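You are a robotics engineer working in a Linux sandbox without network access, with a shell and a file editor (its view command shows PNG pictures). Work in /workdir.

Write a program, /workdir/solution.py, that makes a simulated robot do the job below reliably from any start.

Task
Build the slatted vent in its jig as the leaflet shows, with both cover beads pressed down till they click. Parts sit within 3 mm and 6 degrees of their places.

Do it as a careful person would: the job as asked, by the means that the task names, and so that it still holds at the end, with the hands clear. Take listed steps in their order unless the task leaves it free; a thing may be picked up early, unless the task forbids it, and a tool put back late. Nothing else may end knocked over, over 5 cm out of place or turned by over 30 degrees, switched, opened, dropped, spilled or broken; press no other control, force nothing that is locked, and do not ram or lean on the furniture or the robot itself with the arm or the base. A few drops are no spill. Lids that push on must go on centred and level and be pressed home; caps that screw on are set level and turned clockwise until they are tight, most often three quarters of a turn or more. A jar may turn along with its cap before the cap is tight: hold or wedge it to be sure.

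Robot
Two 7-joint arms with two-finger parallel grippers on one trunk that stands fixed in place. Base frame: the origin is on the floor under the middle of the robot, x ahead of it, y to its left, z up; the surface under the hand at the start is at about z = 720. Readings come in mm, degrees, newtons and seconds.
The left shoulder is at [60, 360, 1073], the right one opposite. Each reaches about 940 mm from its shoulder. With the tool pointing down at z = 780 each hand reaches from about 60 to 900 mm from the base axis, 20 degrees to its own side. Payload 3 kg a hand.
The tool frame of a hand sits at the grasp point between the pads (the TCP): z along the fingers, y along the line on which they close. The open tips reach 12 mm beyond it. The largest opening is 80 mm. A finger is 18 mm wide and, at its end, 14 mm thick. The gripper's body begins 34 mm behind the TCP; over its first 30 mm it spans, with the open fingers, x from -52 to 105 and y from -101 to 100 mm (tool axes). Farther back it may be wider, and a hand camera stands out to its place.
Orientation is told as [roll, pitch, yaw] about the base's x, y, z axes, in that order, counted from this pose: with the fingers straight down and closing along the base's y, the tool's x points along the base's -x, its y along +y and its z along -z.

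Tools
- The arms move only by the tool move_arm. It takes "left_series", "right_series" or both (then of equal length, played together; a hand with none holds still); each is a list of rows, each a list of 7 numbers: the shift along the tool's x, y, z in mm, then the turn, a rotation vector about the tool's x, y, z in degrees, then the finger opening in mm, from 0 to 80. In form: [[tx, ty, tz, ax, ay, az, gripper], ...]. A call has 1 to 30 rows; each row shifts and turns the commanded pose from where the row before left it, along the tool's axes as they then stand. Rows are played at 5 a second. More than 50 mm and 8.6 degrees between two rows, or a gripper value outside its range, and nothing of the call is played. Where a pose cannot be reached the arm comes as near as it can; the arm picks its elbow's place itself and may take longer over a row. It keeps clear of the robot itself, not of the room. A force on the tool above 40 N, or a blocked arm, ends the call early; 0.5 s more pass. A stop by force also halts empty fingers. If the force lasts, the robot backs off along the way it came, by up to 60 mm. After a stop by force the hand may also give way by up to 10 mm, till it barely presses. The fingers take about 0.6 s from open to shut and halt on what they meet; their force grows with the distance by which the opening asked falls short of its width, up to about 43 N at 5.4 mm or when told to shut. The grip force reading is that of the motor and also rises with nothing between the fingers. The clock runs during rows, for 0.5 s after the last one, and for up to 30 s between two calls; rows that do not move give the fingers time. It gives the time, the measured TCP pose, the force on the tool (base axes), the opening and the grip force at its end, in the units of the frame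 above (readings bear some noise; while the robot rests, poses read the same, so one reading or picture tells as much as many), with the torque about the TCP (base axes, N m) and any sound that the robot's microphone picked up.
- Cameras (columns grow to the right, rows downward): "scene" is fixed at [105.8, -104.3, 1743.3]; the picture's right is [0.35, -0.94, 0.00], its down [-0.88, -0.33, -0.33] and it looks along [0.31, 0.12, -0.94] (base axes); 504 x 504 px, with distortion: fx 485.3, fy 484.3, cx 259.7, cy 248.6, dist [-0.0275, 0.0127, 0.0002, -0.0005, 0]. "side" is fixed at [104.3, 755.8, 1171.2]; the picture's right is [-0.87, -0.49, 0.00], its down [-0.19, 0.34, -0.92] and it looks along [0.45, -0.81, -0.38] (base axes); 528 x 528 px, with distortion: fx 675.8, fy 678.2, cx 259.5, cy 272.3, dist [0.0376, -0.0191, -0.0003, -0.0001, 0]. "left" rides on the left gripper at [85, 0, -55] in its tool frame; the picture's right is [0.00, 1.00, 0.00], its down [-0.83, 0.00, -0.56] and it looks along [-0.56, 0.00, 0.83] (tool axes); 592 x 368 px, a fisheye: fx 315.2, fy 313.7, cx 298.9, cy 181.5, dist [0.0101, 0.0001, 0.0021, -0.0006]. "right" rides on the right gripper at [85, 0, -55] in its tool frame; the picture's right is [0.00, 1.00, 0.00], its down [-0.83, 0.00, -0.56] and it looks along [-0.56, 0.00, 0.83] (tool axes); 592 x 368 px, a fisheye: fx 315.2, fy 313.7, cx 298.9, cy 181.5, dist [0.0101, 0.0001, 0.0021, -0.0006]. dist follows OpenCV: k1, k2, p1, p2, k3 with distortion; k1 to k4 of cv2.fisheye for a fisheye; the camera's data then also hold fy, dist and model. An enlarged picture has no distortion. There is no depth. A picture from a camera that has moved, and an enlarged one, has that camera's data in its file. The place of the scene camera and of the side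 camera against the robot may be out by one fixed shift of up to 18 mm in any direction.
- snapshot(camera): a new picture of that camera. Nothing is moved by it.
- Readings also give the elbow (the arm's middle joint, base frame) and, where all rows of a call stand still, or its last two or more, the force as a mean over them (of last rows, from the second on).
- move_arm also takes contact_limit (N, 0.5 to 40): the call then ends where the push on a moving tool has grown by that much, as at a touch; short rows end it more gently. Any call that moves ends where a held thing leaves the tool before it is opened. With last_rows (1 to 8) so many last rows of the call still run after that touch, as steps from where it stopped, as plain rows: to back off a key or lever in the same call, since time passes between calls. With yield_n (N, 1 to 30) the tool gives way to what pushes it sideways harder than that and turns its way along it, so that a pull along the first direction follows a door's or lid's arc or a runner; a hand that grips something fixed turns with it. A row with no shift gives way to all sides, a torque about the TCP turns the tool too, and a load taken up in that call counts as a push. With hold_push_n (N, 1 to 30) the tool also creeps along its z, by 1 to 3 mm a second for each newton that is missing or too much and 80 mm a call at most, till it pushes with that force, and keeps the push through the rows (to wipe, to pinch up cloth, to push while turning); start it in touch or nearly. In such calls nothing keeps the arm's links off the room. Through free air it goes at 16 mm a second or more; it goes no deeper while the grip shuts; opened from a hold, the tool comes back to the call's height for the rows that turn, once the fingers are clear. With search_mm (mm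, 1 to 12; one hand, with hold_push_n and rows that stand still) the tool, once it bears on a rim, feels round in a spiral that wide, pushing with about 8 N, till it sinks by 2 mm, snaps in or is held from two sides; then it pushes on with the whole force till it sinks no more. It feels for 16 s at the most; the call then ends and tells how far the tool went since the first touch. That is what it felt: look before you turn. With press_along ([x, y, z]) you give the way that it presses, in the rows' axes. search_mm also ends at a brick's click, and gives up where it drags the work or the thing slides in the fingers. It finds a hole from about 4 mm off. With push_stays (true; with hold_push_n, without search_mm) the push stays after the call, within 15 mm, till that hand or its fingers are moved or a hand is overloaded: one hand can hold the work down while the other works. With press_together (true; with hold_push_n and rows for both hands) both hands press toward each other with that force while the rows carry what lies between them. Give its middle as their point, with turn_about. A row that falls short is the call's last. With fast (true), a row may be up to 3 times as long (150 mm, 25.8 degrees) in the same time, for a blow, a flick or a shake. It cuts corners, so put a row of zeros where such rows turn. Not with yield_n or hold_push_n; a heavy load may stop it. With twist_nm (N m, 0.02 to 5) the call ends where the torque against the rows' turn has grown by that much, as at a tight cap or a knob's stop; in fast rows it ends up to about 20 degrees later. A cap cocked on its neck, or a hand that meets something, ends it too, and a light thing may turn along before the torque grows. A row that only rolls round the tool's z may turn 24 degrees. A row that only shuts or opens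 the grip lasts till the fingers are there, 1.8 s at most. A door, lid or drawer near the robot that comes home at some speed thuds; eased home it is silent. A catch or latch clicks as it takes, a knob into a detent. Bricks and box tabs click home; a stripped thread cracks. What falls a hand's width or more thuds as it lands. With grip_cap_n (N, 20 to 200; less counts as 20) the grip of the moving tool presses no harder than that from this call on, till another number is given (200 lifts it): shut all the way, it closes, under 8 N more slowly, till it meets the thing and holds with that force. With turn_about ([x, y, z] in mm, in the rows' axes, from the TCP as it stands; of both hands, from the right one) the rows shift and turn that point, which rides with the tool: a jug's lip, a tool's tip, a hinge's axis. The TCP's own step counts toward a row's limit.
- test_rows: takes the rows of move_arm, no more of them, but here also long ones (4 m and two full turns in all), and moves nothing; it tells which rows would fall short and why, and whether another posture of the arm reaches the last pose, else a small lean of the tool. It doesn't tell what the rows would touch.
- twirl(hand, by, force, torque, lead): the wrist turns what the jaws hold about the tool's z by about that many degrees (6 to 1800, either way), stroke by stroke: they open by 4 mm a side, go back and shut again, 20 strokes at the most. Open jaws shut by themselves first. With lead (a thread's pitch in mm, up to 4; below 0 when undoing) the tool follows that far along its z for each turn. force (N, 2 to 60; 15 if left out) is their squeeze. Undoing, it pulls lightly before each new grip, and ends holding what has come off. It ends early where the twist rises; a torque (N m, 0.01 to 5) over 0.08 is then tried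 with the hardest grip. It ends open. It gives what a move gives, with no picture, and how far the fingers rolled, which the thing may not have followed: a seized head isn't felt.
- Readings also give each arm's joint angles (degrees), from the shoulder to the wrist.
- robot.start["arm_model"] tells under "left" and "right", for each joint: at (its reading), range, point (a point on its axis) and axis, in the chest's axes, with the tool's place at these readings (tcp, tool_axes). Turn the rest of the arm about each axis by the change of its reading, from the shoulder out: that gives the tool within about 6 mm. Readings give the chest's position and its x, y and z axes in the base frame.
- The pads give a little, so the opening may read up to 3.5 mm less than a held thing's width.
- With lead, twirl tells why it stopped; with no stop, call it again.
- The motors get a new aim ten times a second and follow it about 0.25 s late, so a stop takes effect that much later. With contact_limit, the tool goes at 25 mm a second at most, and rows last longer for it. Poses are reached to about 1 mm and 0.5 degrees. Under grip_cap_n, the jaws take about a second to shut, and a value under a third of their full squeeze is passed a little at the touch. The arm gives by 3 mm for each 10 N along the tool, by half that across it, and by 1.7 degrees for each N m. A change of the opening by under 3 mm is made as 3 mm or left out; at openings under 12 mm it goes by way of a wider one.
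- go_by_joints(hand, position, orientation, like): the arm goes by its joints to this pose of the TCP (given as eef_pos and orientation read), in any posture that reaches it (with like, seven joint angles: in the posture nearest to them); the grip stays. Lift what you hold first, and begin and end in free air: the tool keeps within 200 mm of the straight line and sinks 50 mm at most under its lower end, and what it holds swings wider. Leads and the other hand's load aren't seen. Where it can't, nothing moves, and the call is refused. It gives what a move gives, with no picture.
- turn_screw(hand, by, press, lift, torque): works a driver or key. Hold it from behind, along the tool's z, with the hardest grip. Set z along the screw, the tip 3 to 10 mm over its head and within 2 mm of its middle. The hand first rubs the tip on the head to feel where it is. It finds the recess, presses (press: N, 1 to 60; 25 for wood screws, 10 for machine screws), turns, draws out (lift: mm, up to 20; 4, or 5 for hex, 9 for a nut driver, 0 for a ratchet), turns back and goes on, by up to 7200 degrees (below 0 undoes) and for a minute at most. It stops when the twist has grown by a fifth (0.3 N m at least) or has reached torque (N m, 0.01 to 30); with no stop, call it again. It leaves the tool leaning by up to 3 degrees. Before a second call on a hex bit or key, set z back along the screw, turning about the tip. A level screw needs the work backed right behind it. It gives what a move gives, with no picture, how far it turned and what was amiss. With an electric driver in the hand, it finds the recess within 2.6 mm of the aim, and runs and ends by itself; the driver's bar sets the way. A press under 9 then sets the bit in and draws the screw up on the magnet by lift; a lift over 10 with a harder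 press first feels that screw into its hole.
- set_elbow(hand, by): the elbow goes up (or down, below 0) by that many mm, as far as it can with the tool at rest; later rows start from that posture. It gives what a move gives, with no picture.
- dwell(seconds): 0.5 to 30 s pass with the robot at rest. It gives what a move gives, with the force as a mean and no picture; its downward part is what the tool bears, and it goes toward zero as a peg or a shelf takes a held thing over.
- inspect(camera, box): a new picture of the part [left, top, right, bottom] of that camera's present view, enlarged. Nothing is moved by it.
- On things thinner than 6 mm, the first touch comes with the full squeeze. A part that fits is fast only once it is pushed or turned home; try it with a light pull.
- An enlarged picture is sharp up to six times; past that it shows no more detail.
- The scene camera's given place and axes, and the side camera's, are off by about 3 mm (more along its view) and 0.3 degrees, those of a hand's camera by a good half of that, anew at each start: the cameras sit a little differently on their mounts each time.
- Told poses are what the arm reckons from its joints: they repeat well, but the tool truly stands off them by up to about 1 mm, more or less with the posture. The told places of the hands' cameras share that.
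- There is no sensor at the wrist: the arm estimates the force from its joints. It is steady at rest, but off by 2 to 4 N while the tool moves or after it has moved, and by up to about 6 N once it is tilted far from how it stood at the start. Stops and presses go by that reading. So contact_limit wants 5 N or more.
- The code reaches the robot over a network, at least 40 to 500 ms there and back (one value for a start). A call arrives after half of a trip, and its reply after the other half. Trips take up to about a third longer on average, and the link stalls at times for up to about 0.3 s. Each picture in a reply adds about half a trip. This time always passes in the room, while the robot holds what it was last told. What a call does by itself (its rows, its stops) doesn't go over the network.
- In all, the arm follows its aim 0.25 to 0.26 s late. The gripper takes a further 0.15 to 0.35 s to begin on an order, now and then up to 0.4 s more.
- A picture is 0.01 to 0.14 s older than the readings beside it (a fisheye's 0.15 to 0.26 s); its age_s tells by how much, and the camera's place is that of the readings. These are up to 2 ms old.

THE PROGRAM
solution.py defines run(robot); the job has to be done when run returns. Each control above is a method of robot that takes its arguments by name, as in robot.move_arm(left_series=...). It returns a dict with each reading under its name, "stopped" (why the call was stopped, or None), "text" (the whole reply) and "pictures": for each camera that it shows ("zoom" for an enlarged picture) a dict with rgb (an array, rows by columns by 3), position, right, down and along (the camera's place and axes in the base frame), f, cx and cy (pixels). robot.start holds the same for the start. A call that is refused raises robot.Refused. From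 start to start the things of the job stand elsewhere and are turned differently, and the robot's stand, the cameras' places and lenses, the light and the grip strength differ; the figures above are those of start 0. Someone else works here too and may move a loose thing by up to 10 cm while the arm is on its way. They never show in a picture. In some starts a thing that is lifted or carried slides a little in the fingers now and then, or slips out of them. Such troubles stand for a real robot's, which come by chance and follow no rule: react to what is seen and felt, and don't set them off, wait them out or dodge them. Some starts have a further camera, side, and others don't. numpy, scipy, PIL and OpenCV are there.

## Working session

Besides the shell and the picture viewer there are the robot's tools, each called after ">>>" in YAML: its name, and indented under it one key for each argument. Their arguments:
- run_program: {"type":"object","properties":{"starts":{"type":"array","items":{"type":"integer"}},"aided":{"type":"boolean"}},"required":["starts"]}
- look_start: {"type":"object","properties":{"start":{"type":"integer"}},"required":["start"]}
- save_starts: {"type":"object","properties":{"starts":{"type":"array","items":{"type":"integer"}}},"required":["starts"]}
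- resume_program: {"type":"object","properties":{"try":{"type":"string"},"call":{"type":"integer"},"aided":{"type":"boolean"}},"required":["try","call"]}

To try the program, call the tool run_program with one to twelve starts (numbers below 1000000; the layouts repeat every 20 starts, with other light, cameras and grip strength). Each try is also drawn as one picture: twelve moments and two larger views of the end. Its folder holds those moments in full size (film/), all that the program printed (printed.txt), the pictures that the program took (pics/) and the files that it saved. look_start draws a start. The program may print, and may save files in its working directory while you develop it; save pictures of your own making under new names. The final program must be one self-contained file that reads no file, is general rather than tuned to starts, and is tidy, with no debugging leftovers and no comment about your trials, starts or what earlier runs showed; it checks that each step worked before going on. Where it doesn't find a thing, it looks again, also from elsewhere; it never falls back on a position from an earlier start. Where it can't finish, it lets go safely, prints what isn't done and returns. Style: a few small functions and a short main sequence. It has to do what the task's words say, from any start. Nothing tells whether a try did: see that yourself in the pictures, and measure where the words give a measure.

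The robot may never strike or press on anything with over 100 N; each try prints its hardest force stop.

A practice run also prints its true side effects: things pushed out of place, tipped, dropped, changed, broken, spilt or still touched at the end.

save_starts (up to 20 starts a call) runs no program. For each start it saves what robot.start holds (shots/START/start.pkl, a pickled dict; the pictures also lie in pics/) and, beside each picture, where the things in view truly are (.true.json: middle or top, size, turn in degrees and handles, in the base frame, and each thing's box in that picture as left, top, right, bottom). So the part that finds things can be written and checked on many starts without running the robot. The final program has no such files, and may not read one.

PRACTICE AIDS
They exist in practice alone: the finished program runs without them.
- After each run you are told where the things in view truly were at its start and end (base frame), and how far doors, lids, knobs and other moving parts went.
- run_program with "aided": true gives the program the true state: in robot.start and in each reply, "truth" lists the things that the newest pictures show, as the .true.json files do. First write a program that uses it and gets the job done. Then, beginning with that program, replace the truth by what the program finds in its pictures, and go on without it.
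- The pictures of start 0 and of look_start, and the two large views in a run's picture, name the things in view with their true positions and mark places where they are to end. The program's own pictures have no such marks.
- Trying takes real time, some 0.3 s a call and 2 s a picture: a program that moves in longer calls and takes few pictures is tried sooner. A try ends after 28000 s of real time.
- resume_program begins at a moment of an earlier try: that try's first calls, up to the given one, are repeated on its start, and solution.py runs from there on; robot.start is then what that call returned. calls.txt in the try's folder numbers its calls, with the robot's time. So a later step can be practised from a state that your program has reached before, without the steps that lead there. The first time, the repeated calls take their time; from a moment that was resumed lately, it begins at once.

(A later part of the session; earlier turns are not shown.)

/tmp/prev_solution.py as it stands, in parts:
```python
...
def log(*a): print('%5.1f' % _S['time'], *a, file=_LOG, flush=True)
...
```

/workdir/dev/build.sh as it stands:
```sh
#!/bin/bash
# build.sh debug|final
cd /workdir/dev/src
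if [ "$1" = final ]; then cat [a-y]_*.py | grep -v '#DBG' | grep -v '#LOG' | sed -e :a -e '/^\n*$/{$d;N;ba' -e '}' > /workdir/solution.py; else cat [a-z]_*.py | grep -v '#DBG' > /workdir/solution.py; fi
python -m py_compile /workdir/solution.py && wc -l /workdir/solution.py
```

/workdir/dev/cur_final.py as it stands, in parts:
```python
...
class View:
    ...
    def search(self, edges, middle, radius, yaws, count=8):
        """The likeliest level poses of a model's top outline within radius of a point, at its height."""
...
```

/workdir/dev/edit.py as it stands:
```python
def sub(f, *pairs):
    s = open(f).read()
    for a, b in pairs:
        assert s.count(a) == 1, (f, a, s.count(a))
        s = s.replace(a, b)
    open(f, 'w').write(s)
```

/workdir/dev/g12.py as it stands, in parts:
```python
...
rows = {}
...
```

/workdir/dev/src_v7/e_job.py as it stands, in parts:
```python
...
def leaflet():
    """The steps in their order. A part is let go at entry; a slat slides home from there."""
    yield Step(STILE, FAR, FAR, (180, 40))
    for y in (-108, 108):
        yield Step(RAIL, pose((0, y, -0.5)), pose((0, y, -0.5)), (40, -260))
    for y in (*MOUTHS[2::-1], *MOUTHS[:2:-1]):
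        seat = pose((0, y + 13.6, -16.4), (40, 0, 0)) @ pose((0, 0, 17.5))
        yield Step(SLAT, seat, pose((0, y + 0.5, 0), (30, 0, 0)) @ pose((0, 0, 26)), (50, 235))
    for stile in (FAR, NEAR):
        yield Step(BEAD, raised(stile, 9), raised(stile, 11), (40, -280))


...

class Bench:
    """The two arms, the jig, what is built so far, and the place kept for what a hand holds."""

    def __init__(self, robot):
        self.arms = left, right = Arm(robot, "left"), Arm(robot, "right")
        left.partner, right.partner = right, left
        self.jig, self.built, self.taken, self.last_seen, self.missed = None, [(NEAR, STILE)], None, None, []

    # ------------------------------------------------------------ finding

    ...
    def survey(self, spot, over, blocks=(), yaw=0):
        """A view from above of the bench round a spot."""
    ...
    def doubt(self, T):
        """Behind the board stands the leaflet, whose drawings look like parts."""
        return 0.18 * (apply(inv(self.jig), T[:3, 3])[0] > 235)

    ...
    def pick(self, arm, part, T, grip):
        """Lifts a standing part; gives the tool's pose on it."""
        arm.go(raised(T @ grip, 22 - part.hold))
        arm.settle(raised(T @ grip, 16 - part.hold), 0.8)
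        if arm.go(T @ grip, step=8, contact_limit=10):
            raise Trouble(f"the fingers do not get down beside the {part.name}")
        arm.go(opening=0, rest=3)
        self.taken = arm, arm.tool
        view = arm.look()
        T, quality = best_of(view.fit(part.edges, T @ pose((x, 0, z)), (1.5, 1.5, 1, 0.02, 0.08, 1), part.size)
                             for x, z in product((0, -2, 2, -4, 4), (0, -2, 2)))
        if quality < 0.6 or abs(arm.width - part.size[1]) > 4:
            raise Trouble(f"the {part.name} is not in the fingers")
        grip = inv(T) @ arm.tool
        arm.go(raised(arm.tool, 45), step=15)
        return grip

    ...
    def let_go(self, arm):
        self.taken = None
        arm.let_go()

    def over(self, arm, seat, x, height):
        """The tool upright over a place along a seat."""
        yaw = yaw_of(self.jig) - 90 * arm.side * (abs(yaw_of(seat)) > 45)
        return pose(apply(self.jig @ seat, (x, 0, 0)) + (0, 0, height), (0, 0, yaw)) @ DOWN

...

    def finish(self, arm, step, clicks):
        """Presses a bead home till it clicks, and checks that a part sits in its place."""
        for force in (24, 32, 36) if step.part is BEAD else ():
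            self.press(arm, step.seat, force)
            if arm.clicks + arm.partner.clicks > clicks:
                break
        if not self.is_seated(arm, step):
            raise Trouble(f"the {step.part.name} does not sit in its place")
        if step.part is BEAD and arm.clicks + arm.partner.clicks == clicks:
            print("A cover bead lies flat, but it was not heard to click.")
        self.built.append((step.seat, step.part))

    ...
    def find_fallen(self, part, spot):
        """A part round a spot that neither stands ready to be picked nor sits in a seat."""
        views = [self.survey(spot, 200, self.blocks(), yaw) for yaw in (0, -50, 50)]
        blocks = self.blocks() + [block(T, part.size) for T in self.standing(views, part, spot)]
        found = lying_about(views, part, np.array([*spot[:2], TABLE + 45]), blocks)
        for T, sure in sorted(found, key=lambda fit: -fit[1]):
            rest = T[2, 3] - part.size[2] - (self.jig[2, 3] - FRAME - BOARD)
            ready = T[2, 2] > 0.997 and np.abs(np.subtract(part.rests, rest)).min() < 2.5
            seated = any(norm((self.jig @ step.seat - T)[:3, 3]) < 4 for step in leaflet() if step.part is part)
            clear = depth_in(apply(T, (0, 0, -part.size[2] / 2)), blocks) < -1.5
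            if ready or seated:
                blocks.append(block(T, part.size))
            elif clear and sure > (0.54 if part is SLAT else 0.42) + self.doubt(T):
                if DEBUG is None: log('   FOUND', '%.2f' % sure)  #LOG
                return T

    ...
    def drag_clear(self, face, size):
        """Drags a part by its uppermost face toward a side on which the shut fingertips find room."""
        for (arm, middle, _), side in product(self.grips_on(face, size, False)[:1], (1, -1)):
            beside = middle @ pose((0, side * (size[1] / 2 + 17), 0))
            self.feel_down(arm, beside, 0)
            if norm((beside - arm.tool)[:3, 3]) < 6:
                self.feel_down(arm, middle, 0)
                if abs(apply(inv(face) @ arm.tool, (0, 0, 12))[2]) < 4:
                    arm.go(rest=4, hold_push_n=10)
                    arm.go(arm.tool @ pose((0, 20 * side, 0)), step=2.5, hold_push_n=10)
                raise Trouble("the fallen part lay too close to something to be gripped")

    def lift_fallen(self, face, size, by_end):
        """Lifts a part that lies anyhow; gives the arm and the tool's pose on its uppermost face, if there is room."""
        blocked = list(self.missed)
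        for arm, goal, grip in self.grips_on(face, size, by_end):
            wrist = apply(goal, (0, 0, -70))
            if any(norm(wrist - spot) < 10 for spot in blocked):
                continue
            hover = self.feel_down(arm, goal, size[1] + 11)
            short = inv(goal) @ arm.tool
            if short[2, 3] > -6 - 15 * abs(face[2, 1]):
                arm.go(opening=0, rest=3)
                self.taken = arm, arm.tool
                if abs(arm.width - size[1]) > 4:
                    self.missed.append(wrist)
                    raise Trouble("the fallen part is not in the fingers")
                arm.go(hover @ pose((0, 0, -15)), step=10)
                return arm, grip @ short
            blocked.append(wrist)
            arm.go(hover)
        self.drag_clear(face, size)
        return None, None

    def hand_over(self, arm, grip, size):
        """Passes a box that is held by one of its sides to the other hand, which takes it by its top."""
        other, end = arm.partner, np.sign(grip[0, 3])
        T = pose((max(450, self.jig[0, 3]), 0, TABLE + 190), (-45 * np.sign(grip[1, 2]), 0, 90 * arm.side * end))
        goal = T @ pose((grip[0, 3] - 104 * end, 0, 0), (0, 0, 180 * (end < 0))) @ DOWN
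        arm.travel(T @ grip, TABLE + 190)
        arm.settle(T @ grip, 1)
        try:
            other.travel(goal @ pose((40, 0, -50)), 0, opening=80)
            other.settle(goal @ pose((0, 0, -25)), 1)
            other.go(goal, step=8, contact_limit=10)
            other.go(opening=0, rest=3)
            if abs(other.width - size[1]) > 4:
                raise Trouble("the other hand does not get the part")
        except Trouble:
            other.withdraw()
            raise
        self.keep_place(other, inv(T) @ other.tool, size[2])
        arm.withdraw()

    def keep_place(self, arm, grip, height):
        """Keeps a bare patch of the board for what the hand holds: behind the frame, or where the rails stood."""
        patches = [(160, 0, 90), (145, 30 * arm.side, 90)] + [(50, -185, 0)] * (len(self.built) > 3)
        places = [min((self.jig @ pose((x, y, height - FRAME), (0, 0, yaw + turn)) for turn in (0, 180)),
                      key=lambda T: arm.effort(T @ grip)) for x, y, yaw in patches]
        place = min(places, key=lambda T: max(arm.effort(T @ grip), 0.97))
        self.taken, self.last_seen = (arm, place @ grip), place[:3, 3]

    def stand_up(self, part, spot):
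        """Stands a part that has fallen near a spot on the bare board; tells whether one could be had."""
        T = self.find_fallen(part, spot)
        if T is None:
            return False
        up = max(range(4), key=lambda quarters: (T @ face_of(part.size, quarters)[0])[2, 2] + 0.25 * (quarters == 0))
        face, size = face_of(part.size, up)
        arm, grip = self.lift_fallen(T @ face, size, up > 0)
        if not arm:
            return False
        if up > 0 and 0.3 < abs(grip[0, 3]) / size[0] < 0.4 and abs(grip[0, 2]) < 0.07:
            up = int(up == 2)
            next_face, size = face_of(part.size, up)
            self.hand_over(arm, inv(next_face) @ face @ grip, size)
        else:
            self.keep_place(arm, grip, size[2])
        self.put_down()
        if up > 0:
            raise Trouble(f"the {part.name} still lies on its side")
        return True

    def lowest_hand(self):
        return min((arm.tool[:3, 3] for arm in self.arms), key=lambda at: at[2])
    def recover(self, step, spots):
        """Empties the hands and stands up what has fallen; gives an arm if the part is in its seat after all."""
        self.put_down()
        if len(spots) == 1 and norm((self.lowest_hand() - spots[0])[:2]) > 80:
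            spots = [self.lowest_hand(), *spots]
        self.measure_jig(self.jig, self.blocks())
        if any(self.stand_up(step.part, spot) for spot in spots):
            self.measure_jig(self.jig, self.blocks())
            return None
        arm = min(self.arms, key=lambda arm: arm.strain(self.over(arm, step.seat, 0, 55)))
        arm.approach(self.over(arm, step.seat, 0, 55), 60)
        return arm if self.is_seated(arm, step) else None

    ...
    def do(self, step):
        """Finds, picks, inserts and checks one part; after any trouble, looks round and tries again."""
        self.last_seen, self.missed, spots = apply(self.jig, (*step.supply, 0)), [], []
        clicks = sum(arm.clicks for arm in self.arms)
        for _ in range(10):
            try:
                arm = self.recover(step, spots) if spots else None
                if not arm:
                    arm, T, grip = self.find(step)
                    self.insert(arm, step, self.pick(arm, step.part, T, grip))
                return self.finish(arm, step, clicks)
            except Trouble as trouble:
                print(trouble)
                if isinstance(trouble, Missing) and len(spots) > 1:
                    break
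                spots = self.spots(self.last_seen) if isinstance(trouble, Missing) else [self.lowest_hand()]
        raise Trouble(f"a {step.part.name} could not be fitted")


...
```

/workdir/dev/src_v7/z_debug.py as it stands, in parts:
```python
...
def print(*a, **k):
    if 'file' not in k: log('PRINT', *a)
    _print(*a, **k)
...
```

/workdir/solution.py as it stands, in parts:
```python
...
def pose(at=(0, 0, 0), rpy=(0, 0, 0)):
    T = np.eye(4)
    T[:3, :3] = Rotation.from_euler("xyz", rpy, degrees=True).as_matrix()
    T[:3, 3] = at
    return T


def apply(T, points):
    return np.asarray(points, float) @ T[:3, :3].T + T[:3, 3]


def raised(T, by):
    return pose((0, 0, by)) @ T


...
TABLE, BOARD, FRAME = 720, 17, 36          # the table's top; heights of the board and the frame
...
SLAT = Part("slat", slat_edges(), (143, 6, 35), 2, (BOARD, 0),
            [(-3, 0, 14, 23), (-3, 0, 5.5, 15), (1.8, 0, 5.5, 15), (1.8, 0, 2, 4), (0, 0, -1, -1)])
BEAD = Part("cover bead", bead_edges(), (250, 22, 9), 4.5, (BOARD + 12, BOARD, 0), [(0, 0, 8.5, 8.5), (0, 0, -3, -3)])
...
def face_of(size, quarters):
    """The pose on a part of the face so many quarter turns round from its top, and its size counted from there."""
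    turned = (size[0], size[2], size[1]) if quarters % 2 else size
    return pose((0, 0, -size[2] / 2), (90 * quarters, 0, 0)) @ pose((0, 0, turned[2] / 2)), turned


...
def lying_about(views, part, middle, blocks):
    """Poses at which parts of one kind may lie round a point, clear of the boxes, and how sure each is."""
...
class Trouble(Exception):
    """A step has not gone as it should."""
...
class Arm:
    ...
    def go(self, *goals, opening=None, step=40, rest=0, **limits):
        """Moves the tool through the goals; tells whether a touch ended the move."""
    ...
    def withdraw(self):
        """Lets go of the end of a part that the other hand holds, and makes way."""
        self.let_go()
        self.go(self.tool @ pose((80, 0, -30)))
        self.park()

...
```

```bash
cd /workdir/dev; cat >> g12.py <<'E'
print('====')
inside = lambda x: abs(x[3][0]) < 90 and abs(x[3][1]) < 130
for ok in (False, True):
    for ins in (False, True):
        v = sorted([x for x in rows[('slat', ok)] if inside(x) == ins and (x[0] < 0.57 if ok else x[0] > 0.42)], key=lambda x: -x[0])
        print('true' if ok else 'false', 'inside' if ins else 'outside')
        for x in v: print('     ', float(x[0]), x[1:4], float(x[4]))
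E
python g12.py | sed -n '/====/,$p'
```

```text
====
false outside
      0.49 ('042_start505', 9, [-114, 4, 21, -13, 3, 89]) -24.7
      0.49 ('047_start538', 74, [71, 235, -3, -28, 2, 89]) -6.5
      0.48 ('047_start528', 69, [223, -82, 17, -40, 2, 89]) -70.7
      0.47 ('028_start229', 53, [-92, 5, 20, 9, -6, -91]) -4.0
      0.46 ('047_start533', 111, [20, 204, 12, -32, 10, 107]) -40.8
      0.45 ('047_start538', 88, [78, 216, -24, 63, -4, 92]) -4.9
      0.43 ('047_start533', 69, [20, 204, 12, -33, 9, 108]) -40.6
false inside
      0.56 ('029_start229', 57, [6, 61, 5, 88, -4, 0]) -20.1
      0.55 ('028_start229', 108, [-14, 97, 8, -89, -4, -1]) -19.9
      0.55 ('029_start229', 114, [-9, 110, 6, -88, -3, -1]) -6.5
      0.55 ('031_start254', 99, [-7, 99, -2, 90, 1, 180]) -11.4
      0.53 ('028_start229', 78, [5, 97, 4, -89, -4, 0]) -19.0
      0.53 ('037_start502', 128, [-6, 99, -3, -87, -1, 0]) -10.4
      0.52 ('028_start224', 100, [-17, 56, 9, 82, -5, -1]) -10.6
      0.52 ('029_start229', 61, [-6, 76, 1, 88, 1, 0]) -5.6
      0.51 ('028_start229', 93, [5, 63, 4, -90, 4, 180]) -15.2
      0.51 ('029_start229', 80, [-14, -7, 11, -88, -2, 0]) -9.5
      0.5 ('029_start229', 99, [-11, -9, 8, 86, 3, -180]) -7.8
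      0.48 ('037_start507', 41, [-15, -62, 14, -72, 1, 179]) -12.9
      0.48 ('041_start505', 72, [80, 13, 3, 35, -4, -93]) -4.9
      0.47 ('029_start229', 9, [-18, -29, 16, -87, -1, -1]) -15.6
      0.47 ('037_start515', 41, [-16, -51, 18, 79, 1, 180]) -15.6
      0.46 ('029_start229', 96, [-10, 78, 6, 89, -2, -1]) -6.1
      0.46 ('031_start243', 72, [7, 100, 2, 80, 5, -179]) -13.0
      0.46 ('037_start502', 125, [-6, 99, -3, 87, 1, -180]) -9.9
      0.45 ('031_start258', 63, [-1, -24, 2, 89, -1, -180]) -11.4
      0.45 ('037_start502', 146, [-14, -57, 14, 86, 1, 179]) -15.8
      0.43 ('029_start229', 35, [-15, 64, 8, 87, -1, 0]) -17.1
      0.43 ('029_start229', 54, [5, 98, 4, -84, -4, 4]) -18.8
true outside
      0.5 ('047_start533', 62, [20, 203, 11, 1, 10, 107]) -32.5
      0.49 ('047_start533', 104, [20, 202, 12, -18, 10, 107]) -37.5
      0.48 ('033_start411', 49, [-54, 235, -2, -15, 0, 90]) -1.9
      0.48 ('047_start533', 118, [21, 202, 11, 18, -9, -72]) -38.1
      0.47 ('047_start533', 83, [20, 203, 12, 18, -9, -72]) -37.3
      0.47 ('047_start533', 90, [20, 202, 13, 17, -9, -72]) -37.3
      0.47 ('047_start533', 97, [20, 202, 12, 18, -10, -72]) -37.4
      0.46 ('047_start533', 76, [20, 202, 13, 17, -9, -72]) -37.2
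      0.44 ('041_start505', 88, [-14, 234, -1, 19, 0, -90]) -2.8
      0.44 ('041_start505', 126, [-14, 233, -1, 19, 0, -91]) -2.7
      0.42 ('041_start505', 107, [-14, 234, -1, -20, 0, 89]) -3.0
      0.41 ('031_start258', 57, [111, 234, 0, 20, 0, -90]) -2.6
true inside
      0.56 ('037_start502', 140, [4, -20, -1, -69, 15, 146]) -9.0
      0.56 ('041_start505', 22, [-5, -72, 23, 40, -9, -4]) -32.2
      0.54 ('028_start229', 63, [1, 53, 12, -39, -1, -179]) -34.9
      0.54 ('044_start505', 71, [-3, -63, 18, 39, -11, -1]) -22.7
      0.53 ('029_start229', 19, [1, 52, 12, -39, 0, -180]) -35.9
      0.53 ('029_start229', 38, [2, 61, 2, -40, -3, -178]) -26.8
      0.52 ('028_start224', 95, [-2, 29, -3, -31, 0, 180]) -3.1
      0.51 ('028_start224', 83, [-5, 30, -3, -32, 0, 180]) -2.9
      0.51 ('028_start229', 111, [1, 62, 3, -40, -2, -178]) -25.9
      0.51 ('041_start505', 37, [-3, -65, 19, -39, 11, 177]) -24.6
      0.51 ('041_start505', 91, [-6, -84, -6, 88, -15, -30]) -29.7
      0.46 ('041_start505', 110, [-8, -82, -6, 88, -16, -32]) -31.2
      0.45 ('037_start502', 143, [4, -20, -1, -69, 15, 146]) -9.0
      0.44 ('041_start505', 129, [-8, -81, -8, -89, 18, 148]) -30.6
      0.4 ('041_start505', 26, [19, -38, -9, -87, -14, -25]) -23.0
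```

```bash
cd /workdir/dev/src; PYTHONPATH=.. python - <<'E'
from edit import sub
sub('e_job.py',
 ("raised(stile, 11), (40, -280))","raised(stile, 11), (40, -258))"),
 ('''class Bench:
''','''def is_among(tool, others):
    """Whether a tool pose is nearly the same as one of the others."""
    return any(norm(apply(tool - other, (0, 0, -70))) < 10 for other in others)


class Bench:
'''),
 ('''        if arm.go(T @ grip, step=8, contact_limit=10):
            raise Trouble(f"the fingers do not get down beside the {part.name}")
''','''        if arm.go(T @ grip, step=4, contact_limit=10):
            self.missed.append(T @ grip)
            if part is not SLAT and is_among(T @ grip, self.missed[:-1]):
                self.drag_clear(T, part.size)
            raise Trouble(f"the fingers do not get down beside the {part.name}")
'''),
 ('''    def finish(self, arm, step, clicks):
        """Presses a bead home till it clicks, and checks that a part sits in its place."""
''','''    def finish(self, arm, step, clicks, may_have_fallen):
        """Presses a bead home till it clicks, and checks that a part sits in its place."""
'''),
 ('''            print("A cover bead lies flat, but it was not heard to click.")
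''','''            if may_have_fallen and self.stand_up(BEAD, self.jig @ step.seat @ face_of(BEAD.size, 2)[0]):
                raise Trouble("the cover bead did not click and has been turned over")
            print("A cover bead lies flat, but it was not heard to click.")
'''),
 ('''        found = lying_about(views, part, np.array([*spot[:2], TABLE + 45]), blocks)
''','''        found = lying_about(views, part, np.array([*spot[:2], TABLE + 45]), blocks)
        enough = max(0.54 - 0.04 * len(self.missed), 0.45) if part is SLAT else 0.42
'''),
 ("elif clear and sure > (0.54 if part is SLAT else 0.42) + self.doubt(T):","elif clear and sure > enough + self.doubt(T):"),
 ('raise Trouble("the fallen part lay too close to something to be gripped")','raise Trouble("the part lay too close to something to be gripped")'),
 ('''            wrist = apply(goal, (0, 0, -70))
            if any(norm(wrist - spot) < 10 for spot in blocked):
''','''            if is_among(goal, blocked):
'''),
 ("self.missed.append(wrist)","self.missed.append(goal)"),
 ("blocked.append(wrist)","blocked.append(goal)"),
 ('''"""Passes a box that is held by one of its sides to the other hand, which takes it by its top."""''',
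  '''"""Passes a box that is held by a side to the other hand, which takes it by its top; gives the new grip."""'''),
 ('''        arm.withdraw()

''','''        arm.withdraw()
        return inv(T) @ other.tool

'''),
 ('''    def stand_up(self, part, spot):
        """Stands a part that has fallen near a spot on the bare board; tells whether one could be had."""
        T = self.find_fallen(part, spot)
        if T is None:
            return False
''','''    def stand_up(self, part, T):
        """Stands a part that lies anyhow at T on the bare board; tells whether it could be had."""
'''),
 ('''        if up > 0 and 0.3 < abs(grip[0, 3]) / size[0] < 0.4 and abs(grip[0, 2]) < 0.07:
            up = int(up == 2)
            next_face, size = face_of(part.size, up)
            self.hand_over(arm, inv(next_face) @ face @ grip, size)
        else:
            self.keep_place(arm, grip, size[2])
''','''        self.keep_place(arm, grip, size[2])
        can_pass = 0.3 < abs(grip[0, 3]) / size[0] < 0.4 and abs(grip[0, 2]) < 0.07
        while up > 0 and can_pass:
            up, on_part = int(up == 2), face @ grip
            face, size = face_of(part.size, up)
            grip, arm = self.hand_over(arm, inv(face) @ on_part, size), arm.partner
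'''),
 ('''        if any(self.stand_up(step.part, spot) for spot in spots):
''','''        fallen = (self.find_fallen(step.part, spot) for spot in spots)
        if any(T is not None and self.stand_up(step.part, T) for T in fallen):
'''),
 ("return self.finish(arm, step, clicks)","return self.finish(arm, step, clicks, bool(spots))"),
)
E
cd ..; cat > resume2.sh <<'E'
#!/bin/bash
# resume2.sh N M : steps[:N] are built, step N has just had trouble, go on to M
/workdir/dev/build.sh debug
cat >> /workdir/solution.py <<F

def _run(robot):
    for h in ("left", "right"): robot.start["pictures"][h] = robot.snapshot(camera=h)["pictures"][h]
    bench = Bench(robot); low = min(bench.arms, key=lambda arm: arm.tool[2, 3]); spot = low.tool[:3, 3].copy()
    low.let_go(); bench.jig = pose((480, 50, 773)); bench.survey((480, 50), 300); b = [t for t in _S["truth"] if "board" in t["name"]][0]["centre"]; bench.jig = pose((b[0] - 60, b[1], 773)); steps = list(leaflet())
    for step in steps[:$1]: bench.built.append((step.seat, step.part))
    def once(step):
        del bench.find; bench.lowest_hand = lambda: (bench.__dict__.pop('lowest_hand'), spot)[1]; raise Trouble('resumed')
    bench.find = once
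    try:
        for step in steps[$1:$2]: bench.do(step)
    except Trouble as t: print(t)
F
E
chmod +x resume2.sh; ./resume2.sh 9 10; cd ../runs; grep -n -B3 -A3 "DROP 9" 047_start555/log.txt | cut -c1-120;  awk '$2>=778 && $2<=790' 047_start555/calls.txt; awk '$2>=820 && $2<=835' 047_start531/calls.txt; awk '$2>=412 && $2<=422' 047_start533/calls.txt;  awk '$2>=910 && $2<=920' 047_start520/calls.txt
```

```text
1019 /workdir/solution.py
333-775.5    guarded pick left [ 0.47  0.83 -0.25  0.2   0.1   0.29] False
334-777.2 LOOK v095 call 515 pick r w 20.9 [ 640.8 -264.3  764.    -0.2    0.1   -0.4] [ 10  37   0 117   0  27  10]
335-777.2    best pick 0.83 [-0.2   0.67  0.14  0.   -0.07 -0.05] | bead est-true [ 1.  -0.4  0.8] tilt 1
336:782.6 PRINT DROP 9 carry 1
337-794.5 LOOK v096 call 526 survey l w 80.1 [558.9  38.8 913.6  -0.1   0.   -0.1] [ 33  19   0 118   0  43  33]
338-794.5    best measure_jig 0.85 [600.51  39.71 773.52   0.05  -0.03   0.01] 
339-804.9 LOOK v097 call 532 survey r w 80.1 [ 581.  -188.   974.    -0.1    0.1    0.1] [ 13   7   5 125  -1  48  19]
516 779.2 s move_arm
517 780.7 s move_arm
518 782.6 s move_arm
519 784.2 s move_arm
520 785.3 s move_arm
521 786.5 s move_arm
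522 788.5 s go_by_joints
523 789.4 s move_arm
539 820.1 s move_arm
540 823.1 s move_arm
541 823.9 s move_arm
542 826.4 s move_arm
543 828.0 s move_arm
544 829.0 s move_arm
545 830.4 s move_arm
546 833.2 s go_by_joints
547 834.0 s move_arm
293 413.4 s move_arm
294 413.5 s inspect
295 414.9 s move_arm
296 416.6 s move_arm
297 418.2 s move_arm
298 419.8 s move_arm
299 420.9 s move_arm
300 422.0 s move_arm
492 910.3 s inspect
493 912.2 s move_arm
494 914.1 s move_arm
495 916.3 s move_arm
496 918.2 s move_arm
497 919.5 s move_arm
```

```bash
cd /workdir/runs; python - <<'E'
import glob,re,collections
c=collections.Counter()
for f in glob.glob('0*/log.txt'):
    d=f[:-8]
    try: calls={int(l.split()[0]):l.split()[-1] for l in open(d+'/calls.txt') if l[0].isdigit()}
    except Exception: continue
    if open(f).readline().split()[0:1] and float(open(f).readline().split()[0])>100: continue
    for l in open(f):
        m=re.search(r'call (\d+) stop: (.*?) heard: (\S+)',l)
        if m and m[3]!='None': c[(m[3].strip(','),calls.get(int(m[1])),m[2]=='None')]+=1
print(c)
E
cd ../dev/src; PYTHONPATH=.. python - <<'E'
from edit import sub
sub('e_job.py',
 ("def finish(self, arm, step, clicks, may_have_fallen):","def finish(self, arm, step, clicks):"),
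 ("return self.finish(arm, step, clicks, bool(spots))","return self.finish(arm, step, clicks)"),
 ('''            if may_have_fallen and self.stand_up(BEAD, self.jig @ step.seat @ face_of(BEAD.size, 2)[0]):
                raise Trouble("the cover bead did not click and has been turned over")
            print("A cover bead lies flat, but it was not heard to click.")
''','''            self.stand_up(BEAD, self.jig @ step.seat @ face_of(BEAD.size, 2)[0])
            raise Trouble("the cover bead did not click, so it was taken to lie upside down")
'''),
 ('"""Presses a bead home till it clicks, and checks that a part sits in its place."""','"""Checks that a part sits in its place. A bead is pressed till it clicks, or else is turned over."""'))
E
cd ..; ./resume2.sh 9 11
```

```text
Counter({('snap', 'move_arm', False): 145, ('snap', 'move_arm', True): 4, ('pop', 'move_arm', True): 1, ('thud', 'move_arm', True): 1})
1018 /workdir/solution.py
```

>>> resume_program:
  try: "047_start531"
  call: 542
  aided: true

```text
start 531: the program ran to its end; ended at 1225 s after 228 calls; force stops 0; side effects: none; picture: runs/048_start531/film.png
truly, at the start (base frame, mm): far vent stile middle [660.0, 140.0, 759.0], turned -90.0 degrees; dovetailed rail middle [478.0, -27.0, 755.0], turned 98.0 degrees; dovetailed rail middle [483.0, -224.0, 738.0], turned -105.0 degrees; vent slat middle [445.0, 375.0, 754.0], turned 0.0 degrees; vent slat middle [487.0, 375.0, 754.0], turned 0.0 degrees; vent slat middle [529.0, 375.0, 754.0], turned 0.0 degrees; vent slat middle [571.0, 375.0, 754.0], turned 0.0 degrees; vent slat middle [613.0, 375.0, 754.0], turned 0.0 degrees; vent slat middle [655.0, 375.0, 754.0], turned 0.0 degrees; walnut cover bead middle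 [540.0, -118.0, 753.0], turned 0.0 degrees; walnut cover bead middle [540.0, -165.0, 753.0], turned 0.0 degrees; near vent stile middle [425.0, 140.0, 759.0], turned -90.0 degrees; vent kit board middle [560.0, 140.0, 734.0], turned -90.0 degrees
truly, at the end (base frame, mm): far vent stile middle [575.0, 140.0, 759.0], turned -90.0 degrees; dovetailed rail middle [500.0, 31.0, 755.0], turned -90.0 degrees; dovetailed rail middle [499.0, 247.0, 755.0], turned -90.0 degrees; vent slat middle [499.0, 184.0, 756.0], turned -90.0 degrees; vent slat middle [499.0, 124.0, 756.0], turned 90.0 degrees; vent slat middle [499.0, 64.0, 756.0], turned 90.0 degrees; vent slat middle [498.0, 214.0, 756.0], turned 90.0 degrees; vent slat middle [498.0, 154.0, 756.0], turned 90.0 degrees; vent slat middle [499.0, 94.0, 756.0], turned -90.0 degrees; walnut cover bead middle [575.0, 140.0, 778.0], turned 90.0 degrees; walnut cover bead middle [424.0, 139.0, 778.0], turned 90.0 degrees; near vent stile middle [424.0, 139.0, 759.0], turned -90.0 degrees; vent kit board middle [559.0, 140.0, 734.0], turned -90.0 degrees
resumed
the cover bead did not click, so it was taken to lie upside down
calls 228 pics 35 sim 1225 real 386
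```

>>> resume_program:
  try: "047_start555"
  call: 518
  aided: true

```text
start 555: the program ran to its end; ended at 1182 s after 235 calls; force stops 0; side effects: none; picture: runs/049_start555/film.png
truly, at the start (base frame, mm): far vent stile middle [760.0, 40.0, 759.0], turned -90.0 degrees; dovetailed rail middle [648.0, -304.0, 738.0], turned 90.0 degrees; dovetailed rail middle [743.0, -150.0, 755.0], turned -90.0 degrees; vent slat middle [545.0, 275.0, 754.0], turned 0.0 degrees; vent slat middle [587.0, 275.0, 754.0], turned 0.0 degrees; vent slat middle [629.0, 275.0, 754.0], turned 0.0 degrees; vent slat middle [671.0, 275.0, 754.0], turned 0.0 degrees; vent slat middle [713.0, 275.0, 754.0], turned 0.0 degrees; vent slat middle [755.0, 275.0, 754.0], turned 0.0 degrees; walnut cover bead middle [640.0, -218.0, 753.0], turned 0.0 degrees; walnut cover bead middle [640.0, -265.0, 753.0], turned 0.0 degrees; near vent stile middle [525.0, 40.0, 759.0], turned -90.0 degrees; vent kit board middle [660.0, 40.0, 734.0], turned -90.0 degrees
truly, at the end (base frame, mm): far vent stile middle [676.0, 40.0, 759.0], turned -90.0 degrees; dovetailed rail middle [601.0, -68.0, 755.0], turned 90.0 degrees; dovetailed rail middle [601.0, 148.0, 755.0], turned -90.0 degrees; vent slat middle [601.0, 85.0, 756.0], turned 90.0 degrees; vent slat middle [600.0, 55.0, 756.0], turned 90.0 degrees; vent slat middle [601.0, 115.0, 756.0], turned 90.0 degrees; vent slat middle [601.0, -35.0, 756.0], turned -90.0 degrees; vent slat middle [600.0, 25.0, 756.0], turned 90.0 degrees; vent slat middle [600.0, -5.0, 756.0], turned 90.0 degrees; walnut cover bead middle [676.0, 40.0, 778.0], turned 90.0 degrees; walnut cover bead middle [525.0, 40.0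, 778.0], turned 90.0 degrees; near vent stile middle [525.0, 40.0, 759.0], turned -90.0 degrees; vent kit board middle [660.0, 41.0, 734.0], turned -90.0 degrees; folded orange t-shirt middle [670.0, 611.0, 749.0], turned -89.0 degrees; folded orange t-shirt middle [676.0, 603.0, 729.0], turned -91.0 degrees; vent leaflet middle [968.0, 41.0, 853.0], turned -90.0 degrees
resumed
the fingers do not get down beside the cover bead
the part lay too close to something to be gripped
calls 235 pics 37 sim 1182 real 366
```

```bash
cd /workdir/runs; for r in 048_start531 049_start555; do echo == $r; grep -E "PRINT|STRAY|heard: [a-z]|guarded (feel|drag|hand|put)|SEATED" $r/log.txt | cut -c1-210; done; echo; grep -B6 -A6 "heard: pop" */log.txt | cut -c1-220
```

```text
== 048_start531
839.2 PRINT resumed
864.0    STRAY bead views 7 spot [ 430. -570. 1010.] -> None  TRUTH [([643.0, 111.0, 741.0], 91.0, 180)]
886.9    STRAY bead views 10 spot [643. 108. 749.] -> None  TRUTH [([643.0, 111.0, 741.0], 91.0, 180)]
912.7    SEATED cover bead recover 0.37 [-0.36  0.22 -5.61  0.   -0.01  0.01]
960.7    call 82 stop: stopped in row 25 (left hand): the force on the tool changed by as muc heard: snap [573.7, 80.0, 794.1] [-3.9, 0.2, -0.6]
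972.1    SEATED cover bead finish 0.81 [-0.34 -1.22 -0.55  0.    0.11 -0.07]
1065.4    SEATED cover bead finish 0.79 [-0.6   0.52 -0.26 -0.    0.16  0.18]
1077.8    guarded feel_down left [-0.87  0.89 -0.25  0.    0.1  -0.07] False
1092.6    guarded hand_over left [-0.27  0.47  0.61  0.3   0.14  0.28] False
1114.5    guarded hand_over left [-0.5  -0.4   0.97  0.2  -0.07 -0.35] False
1130.2    guarded put_down left [ -0.09  -0.65 -28.6   -0.1   -0.4    0.  ] True
1132.5 PRINT the cover bead did not click, so it was taken to lie upside down
1156.8    STRAY bead views 28 spot [660.  51. 770.] -> None  TRUTH []
1177.8    SEATED cover bead recover 0.36 [-1.2   1.15 -5.14  0.   -0.03  0.93]
1214.1    call 222 stop: stopped in row 22 (left hand): the force on the tool changed by as muc heard: snap [423.9, 78.5, 794.3] [0.2, -0.6, -0.6]
1225.0    SEATED cover bead finish 0.78 [-0.72  0.26 -0.3   0.    0.14 -0.1 ]
== 049_start555
795.6 PRINT resumed
822.6    STRAY bead views 7 spot [ 430. -570. 1010.] -> None  TRUTH []
845.0    STRAY bead views 10 spot [ 641. -189.  812.] -> None  TRUTH []
869.0    SEATED cover bead recover 0.35 [-0.33 -0.93 -2.5   0.   -0.05  1.1 ]
888.5 PRINT the fingers do not get down beside the cover bead
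916.2    STRAY bead views 17 spot [ 642. -218.  770.] -> None  TRUTH []
937.5    SEATED cover bead recover 0.37 [-0.24 -0.61 -2.68  0.   -0.01  0.91]
964.8    guarded feel_down left [-0.21  0.68  0.19  0.1   0.3  -0.04] False
974.0    guarded feel_down left [-0.54 -0.22 -9.91  0.1  -0.3   0.26] True
977.7 PRINT the part lay too close to something to be gripped
1005.3    STRAY bead views 24 spot [ 640. -201.  771.] -> [ 643. -185.  749.   89.    0.  180.] | bead est-true [ 0.7 -0.6  1.4] tilt 90 TRUTH [([642.0, -189.0, 748.0], 0.0, 90)]
1027.4    guarded feel_down left [ 0.32 -0.18 -3.07  0.17 -0.17 -0.42] False
1046.4    guarded hand_over left [ 0.12 -0.16 -0.16  0.1   0.28  0.28] False
1063.3    guarded put_down left [  0.75   0.1  -26.7    0.     0.    -0.1 ] True
1112.5    call 194 stop: stopped in row 25 (left hand): the force on the tool changed by as muc heard: snap [676.2, -20.4, 794.2] [-0.2, 0.3, 0.4]
1124.5    SEATED cover bead finish 0.79 [-0.37 -1.31 -0.45  0.    0.07 -0.11]
1169.8    call 229 stop: stopped in row 23 (right hand): the force on the tool changed by as mu heard: snap [526.7, -19.8, 794.9] [1.1, 1.0, 2.1]
1181.7    SEATED cover bead finish 0.82 [ 0.54 -0.23  0.7  -0.   -0.09 -0.17]

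028_start224/log.txt-854.7 LOOK v109 call 512 survey l w 80.0 [464.6  39.6 972.4  -0.2   0.3  -0.1] [ 30   2   8 132   0  46  38]
028_start224/log.txt-859.9 LOOK v110 call 516 survey l w 80.0 [485.9  86.1 973.1  -0.1   0.1 -49.9] [ 26   1   6 134   0  46 -17]
028_start224/log.txt-866.1 LOOK v111 call 520 survey l w 80.0 [485.9  -5.8 973.    0.    0.1  50. ] [ 72  11 -32 122   8  49  85]
028_start224/log.txt-866.1    FOUND 0.55
028_start224/log.txt-866.1    STRAY bead views 111 spot [524.  40. 838.] -> [523.  35. 782.  -1.   0.  90.] | bead est-true [ 0.1 -0.4 -0. ] tilt 0 TRUTH []
028_start224/log.txt-895.0    guarded _dropping_go left [ 1.05 -0.52 -0.56 -0.14 -0.15 -0.07] False
028_start224/log.txt:898.5    call 527 stop: None heard: pop [522.3, 37.2, 830.9] [-2.1, -0.4, -1.6]
028_start224/log.txt-904.7    call 530 stop: stopped in row 9 (left hand): the force on the tool changed by as much heard: None [609.3, 43.0, 751.4] [-1.8, -1.8, -0.2]
028_start224/log.txt-904.7    guarded _dropping_go left [ -0.35  -0.22 -10.5    0.14  -0.35  -0.22] True
028_start224/log.txt-914.2 LOOK v112 call 536 survey l w 79.6 [ 535.3   39.8 1022.6    0.4   -0.1    0.1] [ 31   7   3 117  -1  56  35]
028_start224/log.txt-914.2    SIGHT cover bead [159.  -1. -27.  -0.   0.  90.] q 0.83 1 | bead est-true [-0.8 -0.8  0.9] tilt 0
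028_start224/log.txt-923.0 LOOK v113 call 540 look_closely l w 29.0 [609.4  40.1 820.9   0.3  -0.2 -89.7] [  1  40  31 106 -30  41 -40]
028_start224/log.txt-923.0    best look_closely 0.90 [ 0.18 -0.31 -0.45  0.    0.01 -0.04] | bead est-true [-0.5 -0.6  0.4] tilt 0
```

```bash
cd /workdir/runs; grep -E "heard: snap" */log.txt | grep "stop: None" | cut -c1-160
```

```text
012_start7/log.txt:398.2    call 303 stop: None heard: snap [577.4, -19.7, 794.7] [-5.7, 5.5, 27.8]
012_start8/log.txt:451.1    call 316 stop: None heard: snap [625.6, 29.0, 794.2] [-6.8, 5.2, 22.9]
022_start205/log.txt:608.8    call 441 stop: None heard: snap [626.6, -68.3, 794.6] [-8.7, -3.2, 26.3]
034_start308/log.txt:388.4    call 284 stop: None heard: snap [627.5, 30.4, 794.8] [-9.8, -8.4, 30.6]
```

```bash
cd /workdir/dev/src; PYTHONPATH=.. python - <<'E'
from edit import sub
sub('e_job.py',("arm.go(arm.tool @ pose((0, 20 * side, 0)), step=2.5, hold_push_n=10)","arm.go(arm.tool @ pose((0, side * (size[1] / 2 + 2), 0)), step=2.5, hold_push_n=10)"))
E
cd ..; ./resume2.sh 9 11
```

```text
1018 /workdir/solution.py
```

>>> resume_program:
  try: "047_start555"
  call: 518
  aided: true

```text
start 555: the program ran to its end; ended at 1149 s after 214 calls; force stops 0; side effects: none; picture: runs/050_start555/film.png
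truly, at the start (base frame, mm): far vent stile middle [760.0, 40.0, 759.0], turned -90.0 degrees; dovetailed rail middle [648.0, -304.0, 738.0], turned 90.0 degrees; dovetailed rail middle [743.0, -150.0, 755.0], turned -90.0 degrees; vent slat middle [545.0, 275.0, 754.0], turned 0.0 degrees; vent slat middle [587.0, 275.0, 754.0], turned 0.0 degrees; vent slat middle [629.0, 275.0, 754.0], turned 0.0 degrees; vent slat middle [671.0, 275.0, 754.0], turned 0.0 degrees; vent slat middle [713.0, 275.0, 754.0], turned 0.0 degrees; vent slat middle [755.0, 275.0, 754.0], turned 0.0 degrees; walnut cover bead middle [640.0, -218.0, 753.0], turned 0.0 degrees; walnut cover bead middle [640.0, -265.0, 753.0], turned 0.0 degrees; near vent stile middle [525.0, 40.0, 759.0], turned -90.0 degrees; vent kit board middle [660.0, 40.0, 734.0], turned -90.0 degrees
truly, at the end (base frame, mm): far vent stile middle [676.0, 41.0, 759.0], turned -90.0 degrees; dovetailed rail middle [601.0, -68.0, 755.0], turned 90.0 degrees; dovetailed rail middle [601.0, 148.0, 755.0], turned -90.0 degrees; vent slat middle [601.0, 85.0, 756.0], turned 90.0 degrees; vent slat middle [600.0, 55.0, 756.0], turned 90.0 degrees; vent slat middle [601.0, 115.0, 756.0], turned 90.0 degrees; vent slat middle [601.0, -35.0, 756.0], turned -90.0 degrees; vent slat middle [600.0, 25.0, 756.0], turned 90.0 degrees; vent slat middle [600.0, -5.0, 756.0], turned 90.0 degrees; walnut cover bead middle [676.0, 41.0, 778.0], turned 90.0 degrees; walnut cover bead middle [525.0, 40.0, 778.0], turned 90.0 degrees; near vent stile middle [525.0, 40.0, 759.0], turned -90.0 degrees; vent kit board middle [660.0, 40.0, 734.0], turned -90.0 degrees; folded orange t-shirt middle [670.0, 611.0, 749.0], turned -89.0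 degrees; folded orange t-shirt middle [676.0, 603.0, 729.0], turned -91.0 degrees; vent leaflet middle [968.0, 41.0, 853.0], turned -90.0 degrees
resumed
the fingers do not get down beside the cover bead
the part lay too close to something to be gripped
calls 214 pics 37 sim 1148 real 333
```

>>> resume_program:
  try: "047_start520"
  call: 495
  aided: true

```text
start 520: the program ran to its end; ended at 1373 s after 224 calls; force stops 0; side effects: none; picture: runs/051_start520/film.png
truly, at the start (base frame, mm): far vent stile middle [622.0, 176.0, 759.0], turned -86.0 degrees; dovetailed rail middle [411.0, -359.0, 738.0], turned -58.0 degrees; dovetailed rail middle [367.0, -167.0, 755.0], turned 82.0 degrees; vent slat middle [345.0, 275.0, 754.0], turned 0.0 degrees; vent slat middle [387.0, 275.0, 754.0], turned 0.0 degrees; vent slat middle [429.0, 275.0, 754.0], turned 0.0 degrees; vent slat middle [471.0, 275.0, 754.0], turned 0.0 degrees; vent slat middle [513.0, 275.0, 754.0], turned 0.0 degrees; vent slat middle [555.0, 275.0, 754.0], turned 0.0 degrees; walnut cover bead middle [440.0, -218.0, 753.0], turned 0.0 degrees; walnut cover bead middle [440.0, -265.0, 753.0], turned 0.0 degrees; vent leaflet middle [788.0, 43.0, 853.0], turned -93.0 degrees; vent kit board middle [460.0, 40.0, 734.0], turned -90.0 degrees; near vent stile middle [325.0, 40.0, 759.0], turned -90.0 degrees; folded orange t-shirt middle [470.0, 611.0, 749.0], turned -89.0 degrees; folded orange t-shirt middle [476.0, 603.0, 729.0], turned -91.0 degrees
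truly, at the end (base frame, mm): far vent stile middle [476.0, 39.0, 759.0], turned -90.0 degrees; dovetailed rail middle [401.0, 148.0, 755.0], turned -90.0 degrees; dovetailed rail middle [401.0, -68.0, 755.0], turned -90.0 degrees; vent slat middle [400.0, 55.0, 756.0], turned 90.0 degrees; vent slat middle [400.0, -5.0, 756.0], turned 90.0 degrees; vent slat middle [400.0, 25.0, 756.0], turned 90.0 degrees; vent slat middle [400.0, 115.0, 756.0], turned -90.0 degrees; vent slat middle [400.0, 85.0, 756.0], turned 90.0 degrees; vent slat middle [401.0, -35.0, 756.0], turned 90.0 degrees; walnut cover bead middle [476.0, 39.0, 778.0], turned -90.0 degrees; walnut cover bead middle [325.0, 40.0, 778.0], turned 90.0 degrees; near vent stile middle [325.0, 40.0, 759.0], turned -90.0 degrees; vent kit board middle [460.0, 40.0, 734.0], turned -90.0 degrees; folded orange t-shirt middle [470.0, 611.0, 749.0], turned -89.0 degrees; folded orange t-shirt middle [476.0, 603.0, 729.0], turned -91.0 degrees; orange t-shirt middle [774.0, 619.0, 763.0], its own corners (two of the hem, then the upper outer ends) [[684.0, 595.0, 723.0], [780.0, 630.0, 722.0], [687.0, 509.0, 729.0], [707.0, 676.0, 721.0]], the middle of its top edge [877.0, 588.0, 722.0], 12% lying open
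resumed
the fingers do not get down beside the cover bead
the part lay too close to something to be gripped
calls 224 pics 37 sim 1372 real 447
```

```bash
cd /workdir/runs; for r in 050_start555 051_start520; do echo == $r; grep -E "PRINT|STRAY|heard: [a-z]|guarded (feel|drag|hand|put)" $r/log.txt | cut -c1-190; done; cd ../dev; ./resume2.sh 6 7
```

```text
== 050_start555
796.9 PRINT resumed
823.4    STRAY bead views 7 spot [ 430. -571. 1010.] -> None  TRUTH []
845.0    STRAY bead views 10 spot [ 641. -189.  812.] -> None  TRUTH []
887.1 PRINT the fingers do not get down beside the cover bead
916.0    STRAY bead views 17 spot [ 641. -218.  770.] -> None  TRUTH []
965.4    guarded feel_down left [ 0.09 -0.05 -0.49 -0.3   0.2   0.17] False
973.7    guarded feel_down left [-0.52  0.05 -9.89  0.1   0.    0.07] True
977.0 PRINT the part lay too close to something to be gripped
1006.0    STRAY bead views 24 spot [ 640. -207.  771.] -> None  TRUTH []
1086.9    call 178 stop: stopped in row 25 (right hand): the force on the tool changed by as mu heard: snap [677.0, -19.6, 794.8] [0.7, -0.8, 3.4]
1136.5    call 208 stop: stopped in row 23 (right hand): the force on the tool changed by as mu heard: snap [525.7, -20.2, 794.9] [-0.8, 0.8, 1.1]
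== 051_start520
934.4 PRINT resumed
967.8    STRAY bead views 7 spot [ 431. -569. 1010.] -> None  TRUTH []
993.2    STRAY bead views 10 spot [ 441. -189.  812.] -> None  TRUTH []
1042.4 PRINT the fingers do not get down beside the cover bead
1076.0    STRAY bead views 17 spot [ 440. -216.  770.] -> None  TRUTH []
1137.0    guarded feel_down left [  0.4   -0.03 -10.29  -0.2   -0.1   -0.43] True
1146.9    guarded feel_down left [ 0.36 -0.34  0.41 -0.1   0.2   0.07] False
1158.1    guarded feel_down left [  0.43  -0.44 -10.19   0.     0.2   -0.43] True
1162.0 PRINT the part lay too close to something to be gripped
1198.1    STRAY bead views 24 spot [ 443. -204.  770.] -> [ 439. -192.  752.   35.   -0.  180.] | bead est-true [ 0.4 -0.4  1.4] tilt 35 TRUTH [([439.0, -194.0, 747.0], 0.0, 35)]
1222.7    guarded feel_down left [ 0.39 -0.35 -8.42  0.2   0.14  0.51] True
1235.4    guarded put_down left [  0.19  -0.55 -26.2    0.    -0.     0.  ] True
1296.3    call 185 stop: stopped in row 23 (left hand): the force on the tool changed by as muc heard: snap [476.0, -21.5, 794.6] [-0.3, 1.1, 3.1]
1359.4    call 218 stop: stopped in row 21 (right hand): the force on the tool changed by as mu heard: snap [325.7, -20.6, 794.4] [0.1, -0.8, 1.5]
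1018 /workdir/solution.py
```

>>> resume_program:
  try: "047_start533"
  call: 297
  aided: true

```text
start 533: the program ran to its end; ended at 524 s after 74 calls; force stops 0; side effects: none; picture: runs/052_start533/film.png
truly, at the start (base frame, mm): far vent stile middle [710.0, -10.0, 759.0], turned -90.0 degrees; dovetailed rail middle [527.0, -200.0, 755.0], turned -90.0 degrees; dovetailed rail middle [693.0, -200.0, 755.0], turned -90.0 degrees; vent slat middle [495.0, 225.0, 754.0], turned 0.0 degrees; vent slat middle [537.0, 225.0, 754.0], turned 0.0 degrees; vent slat middle [579.0, 225.0, 754.0], turned 0.0 degrees; vent slat middle [621.0, 225.0, 754.0], turned 0.0 degrees; vent slat middle [663.0, 225.0, 754.0], turned 0.0 degrees; vent slat middle [705.0, 225.0, 754.0], turned 0.0 degrees; walnut cover bead middle [590.0, -268.0, 753.0], turned 0.0 degrees; walnut cover bead middle [590.0, -315.0, 753.0], turned 0.0 degrees; near vent stile middle [475.0, -10.0, 759.0], turned -90.0 degrees; vent kit board middle [610.0, -10.0, 734.0], turned -90.0 degrees; folded orange t-shirt middle [620.0, 561.0, 749.0], turned -89.0 degrees; folded orange t-shirt middle [626.0, 553.0, 729.0], turned -91.0 degrees
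truly, at the end (base frame, mm): far vent stile middle [626.0, -10.0, 759.0], turned -90.0 degrees; dovetailed rail middle [550.0, -118.0, 755.0], turned -90.0 degrees; dovetailed rail middle [550.0, 98.0, 755.0], turned -90.0 degrees; vent slat middle [549.0, 65.0, 756.0], turned 90.0 degrees; vent slat middle [537.0, 225.0, 754.0], turned 0.0 degrees; vent slat middle [573.0, 190.0, 766.0], turned 17.0 degrees; vent slat middle [549.0, -85.0, 756.0], turned -90.0 degrees; vent slat middle [550.0, -55.0, 756.0], turned 90.0 degrees; vent slat middle [550.0, -25.0, 756.0], turned 90.0 degrees; walnut cover bead middle [590.0, -268.0, 753.0], turned 0.0 degrees; walnut cover bead middle [590.0, -315.0, 753.0], turned 0.0 degrees; near vent stile middle [474.0, -10.0, 759.0], turned -90.0 degrees; vent kit board middle [610.0, -10.0, 734.0], turned -90.0 degrees; vent leaflet middle [938.0, 17.0, 853.0], turned -88.0 degrees
resumed
calls 74 pics 17 sim 524 real 89
```

```bash
cd /workdir/dev; ./build.sh final; cp ../solution.py final_v6.py; rm -rf src_v7; cp -r src src_v7; cd ..; awk 'length>120{print FILENAME": "FNR": "length}' solution.py; grep -nE "DEBUG|log\(|truth|pickle|open\(|sys\." solution.py; python -m pyflakes solution.py 2>/dev/null; tail -5 solution.py
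```

```text
933 /workdir/solution.py
208:        self.tones = cv2.GaussianBlur(np.log(picture["rgb"].astype(np.float32) + 25), (0, 0), 0.8)
    except (Trouble, robot.Refused) as trouble:
        print(f"{trouble}. Not fitted:", ", ".join(step.part.name for step in steps[len(bench.built) - 1:]))
    for wind_up in (bench.put_down, *(arm.park for arm in bench.arms)):
        with suppress(Trouble, robot.Refused):
            wind_up()
```

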